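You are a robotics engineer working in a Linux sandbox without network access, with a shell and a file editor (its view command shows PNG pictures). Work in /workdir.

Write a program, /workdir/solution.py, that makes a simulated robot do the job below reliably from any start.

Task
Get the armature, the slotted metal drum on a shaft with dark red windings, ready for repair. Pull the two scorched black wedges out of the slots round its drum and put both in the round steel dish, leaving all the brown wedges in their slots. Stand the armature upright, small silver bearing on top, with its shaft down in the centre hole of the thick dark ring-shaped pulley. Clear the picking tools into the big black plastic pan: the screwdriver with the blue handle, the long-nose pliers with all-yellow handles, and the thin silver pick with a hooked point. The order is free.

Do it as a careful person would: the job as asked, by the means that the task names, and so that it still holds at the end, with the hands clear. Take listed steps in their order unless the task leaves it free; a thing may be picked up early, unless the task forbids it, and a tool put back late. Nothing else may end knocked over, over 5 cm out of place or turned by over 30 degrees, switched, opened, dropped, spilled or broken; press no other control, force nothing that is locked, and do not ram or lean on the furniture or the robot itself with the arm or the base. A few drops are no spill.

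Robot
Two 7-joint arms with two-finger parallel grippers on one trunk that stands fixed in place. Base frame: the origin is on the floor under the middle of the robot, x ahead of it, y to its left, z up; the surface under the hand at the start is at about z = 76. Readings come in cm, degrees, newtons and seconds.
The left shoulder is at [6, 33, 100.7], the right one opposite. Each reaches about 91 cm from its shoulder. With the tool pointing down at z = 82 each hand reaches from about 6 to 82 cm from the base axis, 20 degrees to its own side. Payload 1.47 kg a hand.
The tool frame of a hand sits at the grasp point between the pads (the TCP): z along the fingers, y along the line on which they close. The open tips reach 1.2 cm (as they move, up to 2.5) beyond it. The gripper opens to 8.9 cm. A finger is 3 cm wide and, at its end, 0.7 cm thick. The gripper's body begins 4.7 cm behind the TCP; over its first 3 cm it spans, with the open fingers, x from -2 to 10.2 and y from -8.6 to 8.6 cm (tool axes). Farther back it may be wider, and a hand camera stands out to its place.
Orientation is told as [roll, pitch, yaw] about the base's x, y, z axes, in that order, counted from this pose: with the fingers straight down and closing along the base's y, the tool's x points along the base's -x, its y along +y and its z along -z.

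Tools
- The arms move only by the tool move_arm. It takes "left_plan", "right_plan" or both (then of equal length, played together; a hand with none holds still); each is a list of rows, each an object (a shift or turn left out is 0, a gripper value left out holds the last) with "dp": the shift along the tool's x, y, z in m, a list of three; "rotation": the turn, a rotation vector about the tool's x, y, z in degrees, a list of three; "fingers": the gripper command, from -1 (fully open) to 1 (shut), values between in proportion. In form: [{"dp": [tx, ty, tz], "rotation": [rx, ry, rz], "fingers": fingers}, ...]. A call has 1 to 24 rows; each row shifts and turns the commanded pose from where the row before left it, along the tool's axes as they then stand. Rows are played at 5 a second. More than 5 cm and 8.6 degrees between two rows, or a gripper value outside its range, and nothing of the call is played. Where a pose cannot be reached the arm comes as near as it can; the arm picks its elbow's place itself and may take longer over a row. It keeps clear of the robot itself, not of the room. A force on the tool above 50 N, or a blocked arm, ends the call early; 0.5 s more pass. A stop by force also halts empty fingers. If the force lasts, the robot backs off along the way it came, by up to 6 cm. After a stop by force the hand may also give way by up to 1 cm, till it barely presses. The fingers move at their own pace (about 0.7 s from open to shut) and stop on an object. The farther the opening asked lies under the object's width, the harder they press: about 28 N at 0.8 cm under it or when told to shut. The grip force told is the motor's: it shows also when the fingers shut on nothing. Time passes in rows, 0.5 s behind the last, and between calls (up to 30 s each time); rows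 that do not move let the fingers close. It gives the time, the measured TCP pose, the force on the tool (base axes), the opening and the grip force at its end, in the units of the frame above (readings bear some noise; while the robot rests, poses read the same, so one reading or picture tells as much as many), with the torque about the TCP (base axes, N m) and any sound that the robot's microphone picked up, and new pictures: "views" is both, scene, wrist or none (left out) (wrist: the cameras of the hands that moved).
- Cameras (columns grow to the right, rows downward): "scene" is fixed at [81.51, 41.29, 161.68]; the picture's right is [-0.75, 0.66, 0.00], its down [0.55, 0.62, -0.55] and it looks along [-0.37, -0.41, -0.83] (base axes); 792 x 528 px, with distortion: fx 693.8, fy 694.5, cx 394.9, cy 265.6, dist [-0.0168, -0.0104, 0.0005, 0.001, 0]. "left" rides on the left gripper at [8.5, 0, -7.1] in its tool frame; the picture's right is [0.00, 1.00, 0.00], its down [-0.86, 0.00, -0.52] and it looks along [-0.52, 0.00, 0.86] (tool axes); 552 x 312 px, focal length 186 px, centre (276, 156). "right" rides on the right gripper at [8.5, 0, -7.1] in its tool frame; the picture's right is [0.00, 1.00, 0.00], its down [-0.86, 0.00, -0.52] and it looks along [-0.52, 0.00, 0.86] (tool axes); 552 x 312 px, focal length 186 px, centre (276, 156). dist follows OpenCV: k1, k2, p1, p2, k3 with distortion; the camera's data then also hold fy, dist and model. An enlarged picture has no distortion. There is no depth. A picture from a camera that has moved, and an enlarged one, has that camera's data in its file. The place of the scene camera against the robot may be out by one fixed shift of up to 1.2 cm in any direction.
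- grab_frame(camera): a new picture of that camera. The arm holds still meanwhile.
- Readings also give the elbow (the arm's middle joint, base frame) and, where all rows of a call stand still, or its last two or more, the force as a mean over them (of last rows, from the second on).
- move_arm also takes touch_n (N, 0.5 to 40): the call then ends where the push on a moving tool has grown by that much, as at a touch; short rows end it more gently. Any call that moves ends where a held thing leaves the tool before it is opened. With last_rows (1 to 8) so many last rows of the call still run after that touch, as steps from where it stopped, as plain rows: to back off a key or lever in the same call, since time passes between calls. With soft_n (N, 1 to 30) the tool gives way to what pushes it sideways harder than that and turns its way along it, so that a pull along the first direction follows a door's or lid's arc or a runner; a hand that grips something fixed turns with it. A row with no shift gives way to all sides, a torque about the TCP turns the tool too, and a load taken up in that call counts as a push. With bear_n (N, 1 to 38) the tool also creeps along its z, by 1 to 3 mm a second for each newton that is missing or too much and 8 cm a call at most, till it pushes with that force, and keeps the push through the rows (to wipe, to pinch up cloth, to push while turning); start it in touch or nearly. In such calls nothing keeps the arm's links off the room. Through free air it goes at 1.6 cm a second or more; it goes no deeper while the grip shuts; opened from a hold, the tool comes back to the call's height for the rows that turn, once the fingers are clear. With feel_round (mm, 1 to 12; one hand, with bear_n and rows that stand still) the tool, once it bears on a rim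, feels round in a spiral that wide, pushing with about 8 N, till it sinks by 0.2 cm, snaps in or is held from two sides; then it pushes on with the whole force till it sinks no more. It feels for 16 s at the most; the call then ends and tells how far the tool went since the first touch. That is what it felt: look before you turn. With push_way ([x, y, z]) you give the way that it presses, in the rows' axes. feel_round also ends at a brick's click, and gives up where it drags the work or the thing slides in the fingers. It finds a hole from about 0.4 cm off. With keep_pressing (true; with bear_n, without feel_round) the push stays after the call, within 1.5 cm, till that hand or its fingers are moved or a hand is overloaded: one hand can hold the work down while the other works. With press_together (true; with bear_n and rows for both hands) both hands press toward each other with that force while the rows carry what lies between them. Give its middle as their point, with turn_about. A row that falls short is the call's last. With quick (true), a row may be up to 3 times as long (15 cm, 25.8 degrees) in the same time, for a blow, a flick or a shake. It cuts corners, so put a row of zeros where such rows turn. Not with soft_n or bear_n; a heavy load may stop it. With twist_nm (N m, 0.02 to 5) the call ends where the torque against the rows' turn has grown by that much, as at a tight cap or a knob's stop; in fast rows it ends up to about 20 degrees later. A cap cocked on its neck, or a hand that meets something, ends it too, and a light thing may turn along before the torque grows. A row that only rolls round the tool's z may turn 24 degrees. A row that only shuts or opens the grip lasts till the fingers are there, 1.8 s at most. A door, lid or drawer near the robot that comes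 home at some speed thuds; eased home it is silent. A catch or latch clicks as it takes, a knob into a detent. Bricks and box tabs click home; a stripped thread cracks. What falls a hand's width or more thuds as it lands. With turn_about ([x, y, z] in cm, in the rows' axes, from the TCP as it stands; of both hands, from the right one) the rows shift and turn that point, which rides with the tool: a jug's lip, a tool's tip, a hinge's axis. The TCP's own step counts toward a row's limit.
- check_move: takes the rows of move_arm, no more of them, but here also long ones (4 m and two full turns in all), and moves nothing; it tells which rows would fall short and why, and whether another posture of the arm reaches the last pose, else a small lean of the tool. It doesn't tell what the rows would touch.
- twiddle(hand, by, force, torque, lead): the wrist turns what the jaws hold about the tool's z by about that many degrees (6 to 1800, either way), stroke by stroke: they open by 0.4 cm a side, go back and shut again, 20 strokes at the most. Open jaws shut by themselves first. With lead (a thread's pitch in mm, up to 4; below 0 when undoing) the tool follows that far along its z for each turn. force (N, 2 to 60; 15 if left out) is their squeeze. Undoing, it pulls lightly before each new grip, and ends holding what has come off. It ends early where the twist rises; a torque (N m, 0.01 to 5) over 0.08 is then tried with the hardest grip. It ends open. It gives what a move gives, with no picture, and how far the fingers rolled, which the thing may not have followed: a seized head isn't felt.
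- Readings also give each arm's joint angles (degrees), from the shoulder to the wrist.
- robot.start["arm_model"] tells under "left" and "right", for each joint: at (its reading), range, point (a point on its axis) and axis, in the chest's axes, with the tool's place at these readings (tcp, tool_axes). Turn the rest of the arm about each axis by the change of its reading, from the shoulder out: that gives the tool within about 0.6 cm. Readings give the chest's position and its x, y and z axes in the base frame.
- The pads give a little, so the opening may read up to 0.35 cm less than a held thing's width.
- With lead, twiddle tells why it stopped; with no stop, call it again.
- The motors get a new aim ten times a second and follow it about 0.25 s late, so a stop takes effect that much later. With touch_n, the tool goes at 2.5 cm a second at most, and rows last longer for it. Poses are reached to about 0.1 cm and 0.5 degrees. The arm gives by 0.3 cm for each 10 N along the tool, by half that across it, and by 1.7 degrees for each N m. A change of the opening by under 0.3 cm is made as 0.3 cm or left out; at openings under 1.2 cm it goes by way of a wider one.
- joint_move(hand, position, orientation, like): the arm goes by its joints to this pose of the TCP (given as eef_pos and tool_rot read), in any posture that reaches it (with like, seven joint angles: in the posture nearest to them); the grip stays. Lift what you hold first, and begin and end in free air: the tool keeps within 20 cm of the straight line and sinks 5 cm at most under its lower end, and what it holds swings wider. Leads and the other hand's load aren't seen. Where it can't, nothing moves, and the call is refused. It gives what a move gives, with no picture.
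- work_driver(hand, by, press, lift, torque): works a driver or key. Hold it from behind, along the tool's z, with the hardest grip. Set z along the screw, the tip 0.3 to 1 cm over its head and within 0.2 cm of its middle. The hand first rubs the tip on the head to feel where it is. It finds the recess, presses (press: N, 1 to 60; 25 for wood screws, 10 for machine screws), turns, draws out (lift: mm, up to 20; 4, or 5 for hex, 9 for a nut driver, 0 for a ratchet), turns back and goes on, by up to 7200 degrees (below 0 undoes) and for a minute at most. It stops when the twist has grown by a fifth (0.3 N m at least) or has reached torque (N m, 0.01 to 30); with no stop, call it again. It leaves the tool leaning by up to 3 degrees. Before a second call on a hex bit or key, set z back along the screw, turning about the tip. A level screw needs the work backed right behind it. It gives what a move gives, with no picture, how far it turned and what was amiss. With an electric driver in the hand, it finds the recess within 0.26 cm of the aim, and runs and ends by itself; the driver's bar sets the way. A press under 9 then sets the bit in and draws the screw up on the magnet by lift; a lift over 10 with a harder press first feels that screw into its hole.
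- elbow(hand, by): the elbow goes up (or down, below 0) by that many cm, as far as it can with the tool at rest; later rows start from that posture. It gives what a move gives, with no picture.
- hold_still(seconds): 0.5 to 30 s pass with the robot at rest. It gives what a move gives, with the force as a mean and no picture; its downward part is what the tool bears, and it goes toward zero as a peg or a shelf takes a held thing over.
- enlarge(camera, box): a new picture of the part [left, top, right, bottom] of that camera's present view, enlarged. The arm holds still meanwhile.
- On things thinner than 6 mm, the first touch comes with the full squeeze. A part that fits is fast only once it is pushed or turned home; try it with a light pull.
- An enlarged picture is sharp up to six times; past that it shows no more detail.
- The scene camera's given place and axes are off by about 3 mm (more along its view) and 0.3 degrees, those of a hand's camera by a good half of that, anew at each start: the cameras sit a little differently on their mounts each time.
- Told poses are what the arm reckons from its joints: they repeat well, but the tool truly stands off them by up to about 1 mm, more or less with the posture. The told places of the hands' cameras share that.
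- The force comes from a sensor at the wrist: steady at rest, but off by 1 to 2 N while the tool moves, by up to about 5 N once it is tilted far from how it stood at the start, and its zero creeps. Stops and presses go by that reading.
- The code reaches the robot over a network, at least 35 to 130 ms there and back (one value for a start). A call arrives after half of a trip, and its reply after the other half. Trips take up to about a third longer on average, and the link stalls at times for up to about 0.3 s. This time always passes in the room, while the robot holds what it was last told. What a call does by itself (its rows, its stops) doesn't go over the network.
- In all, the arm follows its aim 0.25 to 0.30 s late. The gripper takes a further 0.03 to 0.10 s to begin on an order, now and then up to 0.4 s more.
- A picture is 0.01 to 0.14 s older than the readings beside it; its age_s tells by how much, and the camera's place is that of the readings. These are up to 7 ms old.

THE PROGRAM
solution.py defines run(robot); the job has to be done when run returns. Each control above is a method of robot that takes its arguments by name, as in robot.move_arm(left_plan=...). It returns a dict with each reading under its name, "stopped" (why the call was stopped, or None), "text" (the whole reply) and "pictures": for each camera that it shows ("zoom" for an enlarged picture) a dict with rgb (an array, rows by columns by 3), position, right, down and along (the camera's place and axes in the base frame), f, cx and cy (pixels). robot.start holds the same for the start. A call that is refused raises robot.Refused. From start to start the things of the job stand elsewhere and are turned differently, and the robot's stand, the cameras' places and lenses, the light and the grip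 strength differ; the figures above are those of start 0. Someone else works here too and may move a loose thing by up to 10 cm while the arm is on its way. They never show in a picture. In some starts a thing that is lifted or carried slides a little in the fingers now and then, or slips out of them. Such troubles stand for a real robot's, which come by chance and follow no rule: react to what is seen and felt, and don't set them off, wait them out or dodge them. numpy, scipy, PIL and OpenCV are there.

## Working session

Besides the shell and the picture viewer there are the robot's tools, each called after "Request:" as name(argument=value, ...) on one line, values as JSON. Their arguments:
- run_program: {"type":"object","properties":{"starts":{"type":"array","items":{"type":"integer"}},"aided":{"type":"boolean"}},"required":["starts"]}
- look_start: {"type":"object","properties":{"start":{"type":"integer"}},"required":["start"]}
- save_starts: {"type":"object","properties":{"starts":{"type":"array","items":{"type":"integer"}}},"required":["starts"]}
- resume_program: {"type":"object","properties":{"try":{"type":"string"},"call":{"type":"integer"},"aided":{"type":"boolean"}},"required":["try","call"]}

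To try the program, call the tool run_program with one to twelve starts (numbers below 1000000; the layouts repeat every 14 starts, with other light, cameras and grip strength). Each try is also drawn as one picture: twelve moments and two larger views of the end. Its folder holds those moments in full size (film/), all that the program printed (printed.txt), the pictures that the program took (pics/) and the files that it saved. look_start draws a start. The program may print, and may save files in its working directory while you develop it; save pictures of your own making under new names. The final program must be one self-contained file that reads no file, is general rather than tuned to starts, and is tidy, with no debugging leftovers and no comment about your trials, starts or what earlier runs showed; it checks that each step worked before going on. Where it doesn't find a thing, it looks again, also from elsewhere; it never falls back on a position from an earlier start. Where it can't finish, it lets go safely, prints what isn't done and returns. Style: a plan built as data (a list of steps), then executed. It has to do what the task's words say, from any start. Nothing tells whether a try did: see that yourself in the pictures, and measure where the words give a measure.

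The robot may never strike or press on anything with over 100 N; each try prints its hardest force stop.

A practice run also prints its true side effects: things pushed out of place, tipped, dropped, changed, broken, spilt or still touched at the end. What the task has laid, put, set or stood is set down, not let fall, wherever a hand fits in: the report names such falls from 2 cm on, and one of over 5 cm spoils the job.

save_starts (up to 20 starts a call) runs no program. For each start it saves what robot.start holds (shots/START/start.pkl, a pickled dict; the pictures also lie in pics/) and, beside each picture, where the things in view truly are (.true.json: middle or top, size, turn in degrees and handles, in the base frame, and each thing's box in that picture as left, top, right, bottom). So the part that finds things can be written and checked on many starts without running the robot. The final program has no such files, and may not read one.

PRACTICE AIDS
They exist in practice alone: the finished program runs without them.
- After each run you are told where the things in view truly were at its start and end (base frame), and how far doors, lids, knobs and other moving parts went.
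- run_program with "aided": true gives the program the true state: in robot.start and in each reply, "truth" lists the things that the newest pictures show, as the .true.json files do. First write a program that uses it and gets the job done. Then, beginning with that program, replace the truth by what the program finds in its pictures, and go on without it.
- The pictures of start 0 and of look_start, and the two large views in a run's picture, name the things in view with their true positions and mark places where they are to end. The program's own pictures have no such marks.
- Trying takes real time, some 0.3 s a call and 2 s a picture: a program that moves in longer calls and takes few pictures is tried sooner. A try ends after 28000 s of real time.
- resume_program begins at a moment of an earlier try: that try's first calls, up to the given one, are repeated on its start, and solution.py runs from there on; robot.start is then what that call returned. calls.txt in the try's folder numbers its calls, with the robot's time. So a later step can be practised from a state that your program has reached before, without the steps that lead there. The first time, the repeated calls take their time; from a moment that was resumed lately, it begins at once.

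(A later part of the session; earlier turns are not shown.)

Request:
run_program(starts=[1,3,5,10,11,12,13,16], aided=true)

```text
start 1: the program ran to its end; ended at 228 s after 149 calls; force stops 0; side effects: none; picture: runs/008_start1/film.png
truly, at the start (base frame, cm): scorched slot wedge middle [64.1, 0.1, 83.7], turned -132.0 degrees; steel parts dish middle [31.1, -40.3, 78.1], turned -18.0 degrees; scorched slot wedge middle [61.6, 2.0, 83.3], turned -132.0 degrees; armature middle [62.7, 0.2, 80.2], turned -132.0 degrees; pulley bore top [75.2, 3.1, 76.8], turned -90.0 degrees; screwdriver middle [67.0, -20.1, 77.8], turned 17.0 degrees; drain pan middle [30.7, -9.6, 78.9], turned -2.0 degrees; long nose pliers middle [69.5, -24.1, 77.0], turned 14.0 degrees; hook pick middle [59.7, 6.9, 76.9], turned -32.0 degrees; compressor shaft middle [57.6, 20.4, 87.8], turned to -0.0 degrees (shut 0.0, open 360.0); socket wrench middle [53.4, 10.0, 76.8], turned 4.0 degrees; armature bearing middle [60.4, -2.4, 82.9], turned to -0.0 degrees (shut 0.0, open 360.0); compressor middle [58.0, 21.1, 82.0], turned -90.0 degrees; slot wedge middle [64.2, 1.8, 82.9], turned -132.0 degrees; slot wedge middle [65.4, 0.2, 82.4], turned -132.0 degrees; cold chisel middle [62.9, 13.3, 77.0], turned 1.0 degrees
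truly, at the end (base frame, cm): scorched slot wedge middle [31.4, -39.7, 77.5], turned -69.0 degrees; steel parts dish middle [31.1, -40.3, 78.1], turned -18.0 degrees; scorched slot wedge middle [31.1, -39.6, 77.8], turned -14.0 degrees; armature middle [74.9, 3.0, 82.3], turned 39.0 degrees; pulley bore top [75.2, 3.1, 76.8], turned -90.0 degrees; screwdriver middle [30.6, -7.1, 77.7], turned 5.0 degrees; drain pan middle [30.7, -9.6, 78.9], turned -2.0 degrees; long nose pliers middle [30.5, -12.8, 76.9], turned -3.0 degrees; hook pick middle [30.6, -5.8, 76.8], turned -3.0 degrees
truly, parts that move: compressor shaft turns from 0 (shut) to 360 (open) degrees: -0 at the start, -0 to -0 on the way, -0 at the end; armature bearing turns from 0 (shut) to 360 (open) degrees: -0 at the start, -0.7 to 0.5 on the way, -0.5 at the end; pulley bearing turns from 0 (shut) to 360 (open) degrees: -0 at the start, -0 to -0 on the way, -0 at the end; puller left jaw turns from -8 (shut) to 30 (open) degrees: -0 at the start, -0 to -0 on the way, -0 at the end; long nose pliers handle turns from 0 (shut) to 32 (open) degrees: 0 at the start, 0 to 0.7 on the way, -0 at the end; puller tip slides from -50 (shut) to 20 (open) mm: -0 at the start, -0 to -0 on the way, -0 at the end; puller right jaw turns from -8 (shut) to 30 (open) degrees: -0 at the start, -0 to -0 on the way, -0 at the end; puller screw turns from 0 (shut) to 360 (open) degrees: -0 at the start, -0 to -0 on the way, -0 at the end

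start 3: the program ran to its end; ended at 227 s after 139 calls; force stops 0; side effects: none; picture: runs/008_start3/film.png
truly, at the start (base frame, cm): scorched slot wedge middle [64.1, -4.9, 83.7], turned -132.0 degrees; steel parts dish middle [34.4, -23.5, 78.1], turned -46.0 degrees; scorched slot wedge middle [61.6, -3.0, 83.3], turned -132.0 degrees; armature middle [62.7, -4.8, 80.2], turned -132.0 degrees; pulley bore top [75.2, -1.9, 76.8], turned -90.0 degrees; screwdriver middle [67.0, -25.1, 77.8], turned 17.0 degrees; drain pan middle [33.3, 24.6, 78.9], turned -89.0 degrees; long nose pliers middle [69.5, -29.1, 77.0], turned 14.0 degrees; hook pick middle [59.7, 1.9, 76.9], turned -32.0 degrees; compressor shaft middle [57.6, 15.4, 87.8], turned to -0.0 degrees (shut 0.0, open 360.0); compressor middle [58.0, 16.1, 82.0], turned -90.0 degrees; socket wrench middle [53.4, 5.0, 76.8], turned 4.0 degrees; armature bearing middle [60.4, -7.4, 82.9], turned to -0.0 degrees (shut 0.0, open 360.0); slot wedge middle [63.3, -2.5, 82.8], turned -132.0 degrees; slot wedge middle [64.2, -3.2, 82.9], turned -132.0 degrees; extension bar middle [61.4, -10.6, 77.0], turned -164.0 degrees
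truly, at the end (base frame, cm): steel parts dish middle [34.4, -23.5, 78.1], turned -46.0 degrees; armature middle [75.3, -1.9, 82.3], turned 34.0 degrees; pulley bore top [75.2, -1.9, 76.8], turned -90.0 degrees; screwdriver middle [35.7, 24.4, 77.7], turned 84.0 degrees; drain pan middle [33.3, 24.6, 78.9], turned -89.0 degrees; long nose pliers middle [31.5, 24.3, 76.9], turned 90.0 degrees; hook pick middle [37.0, 24.8, 76.8], turned -86.0 degrees
truly, parts that move: compressor shaft turns from 0 (shut) to 360 (open) degrees: -0 at the start, -0 to -0 on the way, -0 at the end; armature bearing turns from 0 (shut) to 360 (open) degrees: -0 at the start, -0.1 to -0 on the way, -0.1 at the end; long nose pliers handle turns from 0 (shut) to 32 (open) degrees: 0 at the start, 0 to 0 on the way, 0 at the end; pulley bearing turns from 0 (shut) to 360 (open) degrees: -0 at the start, -0 to -0 on the way, -0 at the end; puller left jaw turns from -8 (shut) to 30 (open) degrees: -0 at the start, -0 to -0 on the way, -0 at the end; puller tip slides from -50 (shut) to 20 (open) mm: -0 at the start, -0 to -0 on the way, -0 at the end; puller right jaw turns from -8 (shut) to 30 (open) degrees: -0 at the start, -0 to -0 on the way, -0 at the end; puller screw turns from 0 (shut) to 360 (open) degrees: -0 at the start, -0 to -0 on the way, -0 at the end

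start 5: the program ran to its end; ended at 222 s after 139 calls; force stops 0; side effects: none; picture: runs/008_start5/film.png
truly, at the start (base frame, cm): scorched slot wedge middle [69.1, 5.1, 83.7], turned -132.0 degrees; steel parts dish middle [45.3, -31.9, 78.1], turned -3.0 degrees; scorched slot wedge middle [66.6, 7.0, 83.3], turned -132.0 degrees; armature middle [67.7, 5.2, 80.2], turned -132.0 degrees; pulley bore top [80.2, 8.1, 76.8], turned -90.0 degrees; screwdriver middle [72.0, -15.1, 77.8], turned 17.0 degrees; drain pan middle [34.1, -4.2, 78.9], turned -75.0 degrees; long nose pliers middle [74.5, -19.1, 77.0], turned 14.0 degrees; hook pick middle [64.7, 11.9, 76.9], turned -32.0 degrees; compressor shaft middle [62.6, 25.4, 87.8], turned to -0.0 degrees (shut 0.0, open 360.0); armature bearing middle [65.4, 2.6, 82.9], turned to -0.0 degrees (shut 0.0, open 360.0); wire scrap middle [59.5, 3.4, 76.6], turned -82.0 degrees; socket wrench middle [58.4, 15.0, 76.8], turned 4.0 degrees; extension bar middle [66.4, -0.6, 77.0], turned -164.0 degrees; deep socket middle [69.2, -4.5, 77.3], turned -129.0 degrees; long nose pliers handle middle [73.2, -17.8, 77.0], turned to 0.0 degrees (shut 0.0, open 32.0)
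truly, at the end (base frame, cm): scorched slot wedge middle [45.8, -31.6, 77.5], turned 113.0 degrees; steel parts dish middle [45.3, -31.9, 78.1], turned -3.0 degrees; armature middle [79.8, 7.7, 82.3], turned 37.0 degrees; screwdriver middle [35.9, -3.7, 77.7], turned 105.0 degrees; drain pan middle [34.1, -4.2, 78.9], turned -75.0 degrees; long nose pliers middle [31.0, -5.0, 76.9], turned -75.0 degrees; hook pick middle [37.7, -2.9, 76.8], turned -74.0 degrees
truly, parts that move: compressor shaft turns from 0 (shut) to 360 (open) degrees: -0 at the start, -0 to -0 on the way, -0 at the end; armature bearing turns from 0 (shut) to 360 (open) degrees: -0 at the start, -0.3 to 0.1 on the way, -0.3 at the end; long nose pliers handle turns from 0 (shut) to 32 (open) degrees: 0 at the start, 0 to 0 on the way, 0 at the end; pulley bearing turns from 0 (shut) to 360 (open) degrees: -0 at the start, -0.1 to -0 on the way, -0.1 at the end; puller left jaw turns from -8 (shut) to 30 (open) degrees: -0 at the start, -0 to -0 on the way, -0 at the end; puller tip slides from -50 (shut) to 20 (open) mm: -0 at the start, -0 to -0 on the way, -0 at the end; puller right jaw turns from -8 (shut) to 30 (open) degrees: -0 at the start, -0 to -0 on the way, -0 at the end; puller screw turns from 0 (shut) to 360 (open) degrees: -0 at the start, -0 to -0 on the way, -0 at the end

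start 10: the program ran to its end; ended at 128 s after 109 calls; force stops 0; side effects: none; picture: runs/008_start10/film.png
truly, at the start (base frame, cm): steel parts dish middle [43.1, -28.2, 78.1], turned -20.0 degrees; scorched slot wedge middle [66.6, 12.0, 83.3], turned -132.0 degrees; armature middle [67.7, 10.2, 80.2], turned -132.0 degrees; pulley bore top [80.2, 13.1, 76.8], turned -90.0 degrees; screwdriver middle [72.0, -10.1, 77.8], turned 17.0 degrees; drain pan middle [36.2, 40.8, 78.9], turned -50.0 degrees; long nose pliers middle [74.5, -14.1, 77.0], turned 14.0 degrees; hook pick middle [64.7, 16.9, 76.9], turned -32.0 degrees; compressor shaft middle [62.6, 30.4, 87.8], turned to -0.0 degrees (shut 0.0, open 360.0); socket wrench middle [58.4, 20.0, 76.8], turned 4.0 degrees; armature bearing middle [65.4, 7.6, 82.9], turned to -0.0 degrees (shut 0.0, open 360.0); compressor middle [63.0, 31.1, 82.0], turned -90.0 degrees
truly, at the end (base frame, cm): scorched slot wedge middle [58.2, -9.7, 76.2], turned 113.0 degrees; steel parts dish middle [43.1, -28.2, 78.1], turned -20.0 degrees; scorched slot wedge middle [79.8, 9.8, 83.7], turned 44.0 degrees; armature middle [80.4, 13.2, 82.3], turned 44.0 degrees; screwdriver middle [72.0, -10.1, 77.8], turned 17.0 degrees; drain pan middle [36.2, 40.8, 78.9], turned -50.0 degrees; long nose pliers middle [74.5, -14.1, 77.0], turned 14.0 degrees; hook pick middle [38.9, 43.4, 76.8], turned -50.0 degrees
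truly, parts that move: compressor shaft turns from 0 (shut) to 360 (open) degrees: -0 at the start, -0 to -0 on the way, -0 at the end; armature bearing turns from 0 (shut) to 360 (open) degrees: -0 at the start, -1.9 to 0.3 on the way, -1.9 at the end; puller tip slides from -50 (shut) to 20 (open) mm: -0 at the start, -0 to -0 on the way, -0 at the end; pulley bearing turns from 0 (shut) to 360 (open) degrees: -0 at the start, -0 to -0 on the way, -0 at the end; puller left jaw turns from -8 (shut) to 30 (open) degrees: -0 at the start, -0 to -0 on the way, -0 at the end

start 11: the program ran to its end; ended at 130 s after 102 calls; force stops 0; side effects: none; picture: runs/008_start11/film.png
truly, at the start (base frame, cm): scorched slot wedge middle [69.1, 0.1, 83.7], turned -132.0 degrees; steel parts dish middle [40.1, -37.0, 78.1], turned 112.0 degrees; scorched slot wedge middle [66.6, 2.0, 83.3], turned -132.0 degrees; armature middle [67.7, 0.2, 80.2], turned -132.0 degrees; pulley bore top [80.2, 3.1, 76.8], turned -90.0 degrees; screwdriver middle [72.0, -20.1, 77.8], turned 17.0 degrees; drain pan middle [35.0, -7.5, 78.9], turned -60.0 degrees; long nose pliers middle [74.5, -24.1, 77.0], turned 14.0 degrees; hook pick middle [64.7, 6.9, 76.9], turned -32.0 degrees; compressor shaft middle [62.6, 20.4, 87.8], turned to -0.0 degrees (shut 0.0, open 360.0); socket wrench middle [58.4, 10.0, 76.8], turned 4.0 degrees; compressor middle [63.0, 21.1, 82.0], turned -90.0 degrees; armature bearing middle [65.4, -2.4, 82.9], turned to -0.0 degrees (shut 0.0, open 360.0)
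truly, at the end (base frame, cm): scorched slot wedge middle [70.9, -1.1, 83.5], turned -127.0 degrees; steel parts dish middle [40.1, -37.0, 78.1], turned 112.0 degrees; scorched slot wedge middle [68.0, 0.1, 83.5], turned -127.0 degrees; armature middle [69.2, -1.2, 80.2], turned -127.0 degrees; pulley bore top [80.2, 3.1, 76.8], turned -90.0 degrees; screwdriver middle [37.2, -6.1, 77.7], turned -54.0 degrees; drain pan middle [35.0, -7.5, 78.9], turned -60.0 degrees; long nose pliers middle [32.4, -9.0, 76.9], turned -60.0 degrees; hook pick middle [38.3, -5.5, 76.8], turned -64.0 degrees
truly, parts that move: compressor shaft turns from 0 (shut) to 360 (open) degrees: -0 at the start, -0 to -0 on the way, -0 at the end; armature bearing turns from 0 (shut) to 360 (open) degrees: -0 at the start, -0.2 to -0 on the way, -0.2 at the end; long nose pliers handle turns from 0 (shut) to 32 (open) degrees: 0 at the start, 0 to 0 on the way, -0 at the end; puller tip slides from -50 (shut) to 20 (open) mm: -0 at the start, -0 to -0 on the way, -0 at the end; puller right jaw turns from -8 (shut) to 30 (open) degrees: -0 at the start, -0 to -0 on the way, -0 at the end

start 12: the program ran to its end; ended at 211 s after 136 calls; force stops 0; side effects: none; picture: runs/008_start12/film.png
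truly, at the start (base frame, cm): scorched slot wedge middle [64.1, 0.1, 83.7], turned -132.0 degrees; steel parts dish middle [32.1, -38.9, 78.1], turned 85.0 degrees; scorched slot wedge middle [61.6, 2.0, 83.3], turned -132.0 degrees; armature middle [62.7, 0.2, 80.2], turned -132.0 degrees; pulley bore top [75.2, 3.1, 76.8], turned -90.0 degrees; screwdriver middle [67.0, -20.1, 77.8], turned 17.0 degrees; drain pan middle [33.7, 6.3, 78.9], turned -72.0 degrees; long nose pliers middle [69.5, -24.1, 77.0], turned 14.0 degrees; hook pick middle [59.7, 6.9, 76.9], turned -32.0 degrees; compressor shaft middle [57.6, 20.4, 87.8], turned to -0.0 degrees (shut 0.0, open 360.0); compressor middle [58.0, 21.1, 82.0], turned -90.0 degrees; socket wrench middle [53.4, 10.0, 76.8], turned 4.0 degrees; long nose pliers handle middle [68.2, -22.8, 77.0], turned to 0.0 degrees (shut 0.0, open 32.0); armature bearing middle [60.4, -2.4, 82.9], turned to -0.0 degrees (shut 0.0, open 360.0); club hammer middle [66.9, -29.4, 78.0], turned 6.0 degrees; cold chisel middle [62.9, 13.3, 77.0], turned 1.0 degrees
truly, at the end (base frame, cm): steel parts dish middle [32.1, -38.9, 78.1], turned 85.0 degrees; scorched slot wedge middle [32.6, -38.7, 77.9], turned 172.0 degrees; armature middle [75.5, 3.3, 82.3], turned 37.0 degrees; screwdriver middle [35.5, 6.9, 77.7], turned 108.0 degrees; drain pan middle [33.7, 6.3, 78.9], turned -72.0 degrees; long nose pliers middle [30.7, 5.3, 76.9], turned -72.0 degrees; hook pick middle [37.1, 7.8, 76.8], turned -70.0 degrees
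truly, parts that move: compressor shaft turns from 0 (shut) to 360 (open) degrees: -0 at the start, -0 to -0 on the way, -0 at the end; long nose pliers handle turns from 0 (shut) to 32 (open) degrees: 0 at the start, 0 to 0 on the way, 0 at the end; armature bearing turns from 0 (shut) to 360 (open) degrees: -0 at the start, -0.1 to 1.4 on the way, 1.4 at the end; pulley bearing turns from 0 (shut) to 360 (open) degrees: -0 at the start, -0 to -0 on the way, -0 at the end; puller left jaw turns from -8 (shut) to 30 (open) degrees: -0 at the start, -0 to -0 on the way, -0 at the end; puller tip slides from -50 (shut) to 20 (open) mm: -0 at the start, -0 to -0 on the way, -0 at the end; puller right jaw turns from -8 (shut) to 30 (open) degrees: -0 at the start, -0 to -0 on the way, -0 at the end; puller screw turns from 0 (shut) to 360 (open) degrees: -0 at the start, -0 to -0 on the way, -0 at the end

start 13: the program ran to its end; ended at 215 s after 138 calls; force stops 0; side effects: none; picture: runs/008_start13/film.png
truly, at the start (base frame, cm): scorched slot wedge middle [64.1, 5.1, 83.7], turned -132.0 degrees; steel parts dish middle [42.2, -38.0, 78.1], turned -90.0 degrees; scorched slot wedge middle [61.6, 7.0, 83.3], turned -132.0 degrees; armature middle [62.7, 5.2, 80.2], turned -132.0 degrees; pulley bore top [75.2, 8.1, 76.8], turned -90.0 degrees; screwdriver middle [67.0, -15.1, 77.8], turned 17.0 degrees; drain pan middle [33.1, 28.7, 78.9], turned -75.0 degrees; long nose pliers middle [69.5, -19.1, 77.0], turned 14.0 degrees; hook pick middle [59.7, 11.9, 76.9], turned -32.0 degrees; compressor shaft middle [57.6, 25.4, 87.8], turned to -0.0 degrees (shut 0.0, open 360.0); socket wrench middle [53.4, 15.0, 76.8], turned 4.0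 degrees; compressor middle [58.0, 26.1, 82.0], turned -90.0 degrees; armature bearing middle [60.4, 2.6, 82.9], turned to -0.0 degrees (shut 0.0, open 360.0); wire scrap middle [54.5, 3.4, 76.6], turned -82.0 degrees; slot wedge middle [64.2, 6.8, 82.9], turned -132.0 degrees; extension bar middle [61.4, -0.6, 77.0], turned -164.0 degrees
truly, at the end (base frame, cm): steel parts dish middle [42.2, -38.0, 78.1], turned -90.0 degrees; armature middle [75.3, 8.1, 82.3], turned 40.0 degrees; screwdriver middle [35.6, 29.2, 77.7], turned 100.0 degrees; drain pan middle [33.1, 28.7, 78.9], turned -75.0 degrees; long nose pliers middle [31.5, 28.2, 76.9], turned 105.0 degrees; hook pick middle [36.7, 29.9, 76.8], turned -70.0 degrees
truly, parts that move: compressor shaft turns from 0 (shut) to 360 (open) degrees: -0 at the start, -0 to -0 on the way, -0 at the end; armature bearing turns from 0 (shut) to 360 (open) degrees: -0 at the start, -0 to 1.4 on the way, 1.4 at the end; pulley bearing turns from 0 (shut) to 360 (open) degrees: -0 at the start, -0 to -0 on the way, -0 at the end; puller left jaw turns from -8 (shut) to 30 (open) degrees: -0 at the start, -0 to -0 on the way, -0 at the end; long nose pliers handle turns from 0 (shut) to 32 (open) degrees: 0 at the start, 0 to 0 on the way, 0 at the end; puller tip slides from -50 (shut) to 20 (open) mm: -0 at the start, -0 to -0 on the way, -0 at the end; puller right jaw turns from -8 (shut) to 30 (open) degrees: -0 at the start, -0 to -0 on the way, -0 at the end; puller screw turns from 0 (shut) to 360 (open) degrees: -0 at the start, -0 to -0 on the way, -0 at the end

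start 16: the program ran to its end; ended at 209 s after 139 calls; force stops 0; side effects: none; picture: runs/008_start16/film.png
truly, at the start (base frame, cm): scorched slot wedge middle [64.1, 5.1, 83.7], turned -132.0 degrees; steel parts dish middle [35.9, -14.0, 78.1], turned -19.0 degrees; scorched slot wedge middle [61.6, 7.0, 83.3], turned -132.0 degrees; armature middle [62.7, 5.2, 80.2], turned -132.0 degrees; pulley bore top [75.2, 8.1, 76.8], turned -90.0 degrees; screwdriver middle [67.0, -15.1, 77.8], turned 17.0 degrees; drain pan middle [31.1, 25.3, 78.9], turned 52.0 degrees; long nose pliers middle [69.5, -19.1, 77.0], turned 14.0 degrees; hook pick middle [59.7, 11.9, 76.9], turned -32.0 degrees; compressor shaft middle [57.6, 25.4, 87.8], turned to -0.0 degrees (shut 0.0, open 360.0); socket wrench middle [53.4, 15.0, 76.8], turned 4.0 degrees; compressor middle [58.0, 26.1, 82.0], turned -90.0 degrees; armature bearing middle [60.4, 2.6, 82.9], turned to -0.0 degrees (shut 0.0, open 360.0); slot wedge middle [65.4, 5.2, 82.4], turned -132.0 degrees; cold chisel middle [62.9, 18.3, 77.0], turned 1.0 degrees; 8 mm spanner middle [66.1, 12.4, 76.7], turned 147.0 degrees
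truly, at the end (base frame, cm): steel parts dish middle [35.9, -14.0, 78.1], turned -19.0 degrees; scorched slot wedge middle [35.8, -13.3, 77.8], turned -22.0 degrees; armature middle [75.0, 8.0, 82.3], turned 38.0 degrees; screwdriver middle [29.0, 26.8, 77.7], turned 58.0 degrees; drain pan middle [31.1, 25.3, 78.9], turned 52.0 degrees; hook pick middle [28.7, 27.5, 76.8], turned -132.0 degrees
truly, parts that move: compressor shaft turns from 0 (shut) to 360 (open) degrees: -0 at the start, -0 to -0 on the way, -0 at the end; armature bearing turns from 0 (shut) to 360 (open) degrees: -0 at the start, -0.1 to 2.7 on the way, 2.5 at the end; pulley bearing turns from 0 (shut) to 360 (open) degrees: -0 at the start, -0 to -0 on the way, -0 at the end; puller left jaw turns from -8 (shut) to 30 (open) degrees: -0 at the start, -0 to -0 on the way, -0 at the end; long nose pliers handle turns from 0 (shut) to 32 (open) degrees: 0 at the start, 0 to 0 on the way, 0 at the end; puller tip slides from -50 (shut) to 20 (open) mm: -0 at the start, -0 to -0 on the way, -0 at the end; puller right jaw turns from -8 (shut) to 30 (open) degrees: -0 at the start, -0 to -0 on the way, -0 at the end; puller screw turns from 0 (shut) to 360 (open) degrees: -0 at the start, -0 to -0 on the way, -0 at the end
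```

```bash
cd /workdir; for D in $(ls -d runs/* | tail -8); do echo "## $D"; grep -E "SETBACK|!!!|carry [^N]" $D/log.txt | cut -c1-190; done
```

```text
## runs/008_start1
carry stopped in row 4 (right hand): the held thing left the tool; the commanded pose is now the measured one 0.0 [ 66.43 -23.62  86.47] [0.2 0.3 0. ]
SETBACK it slipped out of the fingers
## runs/008_start10
carry stopped in row 16 (right hand): the held thing left the tool; the commanded pose is now the measured one 0.0 [ 53.19 -14.64  86.57] [0.  0.3 0. ]
SETBACK it slipped out of the fingers
SETBACK no way within reach
SETBACK no way within reach
SETBACK no way within reach
SETBACK no way within reach
SETBACK no way within reach
SETBACK no way within reach
SETBACK no way within reach
SETBACK no way within reach
SETBACK no way within reach
SETBACK no way within reach
SETBACK no way within reach
## runs/008_start11
SETBACK no way within reach
SETBACK no way within reach
SETBACK no way within reach
SETBACK no way within reach
SETBACK no way within reach
SETBACK no way within reach
SETBACK no way within reach
SETBACK no way within reach
SETBACK no way within reach
SETBACK the fingers met something on the way down
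## runs/008_start12
## runs/008_start13
## runs/008_start16
## runs/008_start3
## runs/008_start5
```

```bash
cd /workdir && ls && wc -l src/* dev/* && ls runs
```

```text
dev
pics
runs
shots
solution.py
src
start0
  114 src/a_geom.py
  110 src/b_kin.py
  142 src/c_rig.py
  214 src/e_job.py
   78 dev/base.py
    5 dev/dbg.py
   35 dev/eyes_truth.py
   29 dev/kin.py
   14 dev/mont.py
   20 dev/t1.py
   17 dev/t2.py
   19 dev/t3.py
   19 dev/t4.py
  816 total
002_start0
003_start0
004_start0
005_start0
006_start0
007_start0
008_start1
008_start10
008_start11
008_start12
008_start13
008_start16
008_start3
008_start5
```

```bash
cd /workdir && cat src/a_geom.py src/b_kin.py
```

```text
import itertools
from collections import namedtuple

import cv2
import numpy as np
from scipy.optimize import least_squares
from scipy.spatial.transform import Rotation

# Lengths are in cm, angles in degrees unless a name says otherwise, forces in N.

UP = np.array([0.0, 0.0, 1.0])
SIDE = {"left": 1.0, "right": -1.0}
OTHER = {"left": "right", "right": "left"}

Pose = namedtuple("Pose", "p R")


class Setback(Exception):
    """A step did not go as meant; it may be tried again."""


# --------------------------------------------------------------------------- geometry

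def unit(v):
    v = np.asarray(v, float)
    return v / np.linalg.norm(v, axis=-1, keepdims=True)


def heading(azimuth):
    a = np.radians(azimuth)
    return np.array([np.cos(a), np.sin(a), 0.0])


def azimuth_of(v):
    return np.degrees(np.arctan2(v[1], v[0]))


def wrap(angle, period=360.0):
    return (angle + period / 2) % period - period / 2


def at_height(p, z):
    return np.array([p[0], p[1], z], float)


def flat_distance(a, b):
    return float(np.hypot(a[0] - b[0], a[1] - b[1]))


def turn(axis, angle):
    return cv2.Rodrigues(unit(axis) * np.radians(angle))[0]


def turn_between(Ra, Rb):
    """Rotation vector, in degrees about the axes of Ra, that leads from Ra to Rb."""
    return np.degrees(Rotation.from_matrix(Ra.T @ Rb).as_rotvec())


def frame(z, x):
    """Axes whose third is z and whose first lies as near to x as it can."""
    z = unit(z)
    x = unit(x - z * np.dot(x, z))
    return np.column_stack([x, np.cross(z, x), z])


def leaning(azimuth, tilt):
    """Tool axes: fingers down, tipped by tilt toward azimuth, with the camera on that side."""
    t = np.radians(tilt)
    return frame(heading(azimuth) * np.sin(t) - UP * np.cos(t), heading(azimuth) * np.cos(t) + UP * np.sin(t))


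def rolled(R):
    """The same grasp with the camera on the other side."""
    return R * [-1.0, -1.0, 1.0]


def shifted(pose, by):
    return Pose(pose.p + by, pose.R)


def raised(pose, z):
    return Pose(at_height(pose.p, max(z, pose.p[2])), pose.R)


def backed(pose, distance):
    return shifted(pose, -distance * pose.R[:, 2])


def subdivide(start, poses, step, swing):
    """The way from start through poses, cut into pieces of at most step cm and swing degrees."""
    pieces = []
    for goal in poses:
        spin = turn_between(start.R, goal.R)
        n = int(np.ceil(max(np.linalg.norm(goal.p - start.p) / step, np.linalg.norm(spin) / swing, 1e-6)))
        for f in np.arange(1, n + 1) / n:
            pieces.append(Pose(start.p + f * (goal.p - start.p), start.R @ cv2.Rodrigues(np.radians(f * spin))[0]))
        start = goal
    return pieces


def swung(pose, pivot, yaw, to):
    """Poses that turn the tool by yaw about the upright through pivot while that point travels to `to`."""
    n = int(np.ceil(abs(yaw) / 30 + 1e-6))
    poses = []
    for f in np.arange(1, n + 1) / n:
        Q = turn(UP, f * yaw)
        poses.append(Pose(pivot + f * (to - pivot) + Q @ (pose.p - pivot), Q @ pose.R))
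    return poses


def both_ways(yaw):
    """The turns to the left and to the right that come to this yaw, without the needlessly long."""
    return [y for y in (wrap(yaw), wrap(yaw) - 360 * np.sign(wrap(yaw))) if abs(y) < 290][:1 + (wrap(yaw) != 0)]


# --------------------------------------------------------------------------- kinematics

TOOL_DOWN = np.diag([-1.0, 1.0, -1.0])
CAMERA_IN_TOOL = np.array([8.5, 0.0, -7.1])
CAMERA_LEAN = 31.2
FULL_OPENING = 8.88
UNREACHABLE = 1000.0


def tip_reach(opening):
    """How far the finger tips stand beyond the TCP at this opening."""
    return float(np.interp(opening, [3.1, 4.45, 6.64, 8.03, 8.88], [2.5, 2.4, 1.98, 1.58, 1.25]))


class Arm:
    """Kinematics of one arm. Postures are rows of seven joint angles in radians, many at a time."""

    def __init__(self, start, hand):
        model = start["arm_model"][hand]
        chest, origin = np.array(start["chest axes"]).T, np.array(start["chest position"])
        self.side = SIDE[hand]
        self.zero = np.radians(model["at"])
        self.low, self.high = np.radians(model["range"]).T
        self.points = np.array(model["point"]) @ chest.T + origin
        self.axes = unit(model["axis"]) @ chest.T
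        self.skew = np.array([np.cross(np.eye(3), axis) for axis in self.axes])
        self.tcp = chest @ model["tcp"] + origin
        self.tool = Rotation.from_matrix(chest @ np.array(model["tool_axes"]).T).as_matrix()
        self.shoulder = self.points[0]

    def forward(self, q):
        """TCP, tool axes, joint points and joint axes."""
        R, t = np.tile(np.eye(3), (len(q), 1, 1)), np.zeros((len(q), 3))
        points, axes = np.empty((len(q), 7, 3)), np.empty((len(q), 7, 3))
        for i, K in enumerate(self.skew):
            points[:, i], axes[:, i] = R @ self.points[i] + t, R @ self.axes[i]
            d = (q[:, i] - self.zero[i])[:, None, None]
            R = R @ (np.eye(3) + np.sin(d) * K + (1 - np.cos(d)) * (K @ K))
            t = points[:, i] - R @ self.points[i]
        return R @ self.tcp + t, R @ self.tool, points, axes

    def solve(self, q, pose, rounds):
        """Move the postures toward the pose by the least joint motion; also gives what is left to go."""
        for k in range(rounds + 1):
            tcp, R, points, axes = self.forward(q)
            spin = Rotation.from_matrix(pose.R @ R.transpose(0, 2, 1)).as_rotvec()
            error = np.hstack([pose.p - tcp, 20 * spin])
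            miss = np.linalg.norm(error, axis=1)
            if k == rounds:
                return q, miss, points
            Jt = np.concatenate([np.cross(axes, tcp[:, None] - points), 20 * axes], axis=2)
            damped = Jt.transpose(0, 2, 1) @ Jt + (1 + miss)[:, None, None] * np.eye(6)
            dq = (Jt @ np.linalg.solve(damped, error[..., None]))[..., 0]
            dq *= 0.4 / np.maximum(np.abs(dq).max(axis=1, keepdims=True), 0.4)
            q = np.clip(q + dq, self.low, self.high)

    def strain(self, q, points):
        """How awkward postures are: joints near their stops, a stretched arm, a low or inward elbow."""
        degrees = np.degrees(q)
        room = np.degrees(np.minimum(q - self.low, self.high - q))
        elbow = points[:, 3]
        return ((np.maximum(0, 18 - room) ** 2).sum(axis=1) / 12
                + np.maximum(0, 55 - degrees[:, 3]) ** 2 / 25
                + np.maximum(0, 108 - elbow[:, 2]) ** 2 / 5
                + np.maximum(0, 14 - self.side * elbow[:, 1]) ** 2 / 5
                + np.maximum(0, np.abs(degrees[:, 2]) - 35) / 12)

    def follow(self, q, poses):
        """Predict how postures at poses[0] fare on straight ways through the rest: cost and end postures."""
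        cost = np.zeros(len(q))
        for pose in [poses[0]] + subdivide(poses[0], poses[1:], 3.0, 7.0):
            after, miss, points = self.solve(q, pose, 2)
            whirl = np.maximum(0, np.degrees(np.abs(after - q).max(axis=1)) - 14)
            cost = np.maximum(cost, self.strain(after, points) + whirl + UNREACHABLE * (miss > 0.5))
            q = after
            if cost.min() >= UNREACHABLE:
                break
        return cost, q

    def postures(self, pose):
        """A spread of elbow-up postures that reach the pose."""
        bearing = -self.side * azimuth_of(pose.p - self.shoulder)
        wrists = [(0, 50), (80, 50), (-80, 50), (0, -30), (100, -40), (-100, -40)]
        seeds = [[bearing - 0.7 * swivel, 25, swivel, 100, roll, bend, spin]
                 for swivel in (-65, -30, 0, 35) for roll, bend in wrists for spin in (-120, 0, 120)]
        q, miss, points = self.solve(np.radians(seeds), pose, 30)
        q = q[(miss < 0.2) & (self.strain(q, points) < 40)]
        return q[np.unique(np.round(q / 0.35), axis=0, return_index=True)[1]]

    def overreach(self, poses):
        """By how much the wrist would have to go beyond the stretched arm."""
        flange_to_tcp = np.linalg.norm(np.dot(self.tcp - self.points[5], self.tool[:, 2]))
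        offset = np.linalg.norm(np.cross(self.tcp - self.points[5], self.tool[:, 2]))
        worst = 0.0
        for p, R in poses:
            x, y, z = (p - flange_to_tcp * R[:, 2] - self.shoulder) @ R
            worst = max(worst, np.hypot(z, np.hypot(x, y) - offset))
        return worst - 64.3

    def balls(self, q):
        """Centres (postures, n, 3) and radii of balls that enclose the arm and its hand."""
        tcp, R, points, _ = self.forward(q)
        elbow, wrist = points[:, 3], points[:, 5]
        links = [elbow + f * (self.shoulder - elbow) for f in (0.5, 0.25)]
        links += [elbow + f * (wrist - elbow) for f in (0, 0.25, 0.5, 0.75, 1)]
        hand = [(0, 0, -27), (0, 0, -18), (0, 0, -10), (8.5, 0, -7), (0, 5, -4), (0, -5, -4), (0, 0, 0)]
        centres = np.stack(links + [tcp + R @ offset for offset in hand], axis=1)
        return centres, np.array([7.0] * 7 + [6.5, 6.5, 7.0, 3.5, 4.0, 4.0, 3.0])
```

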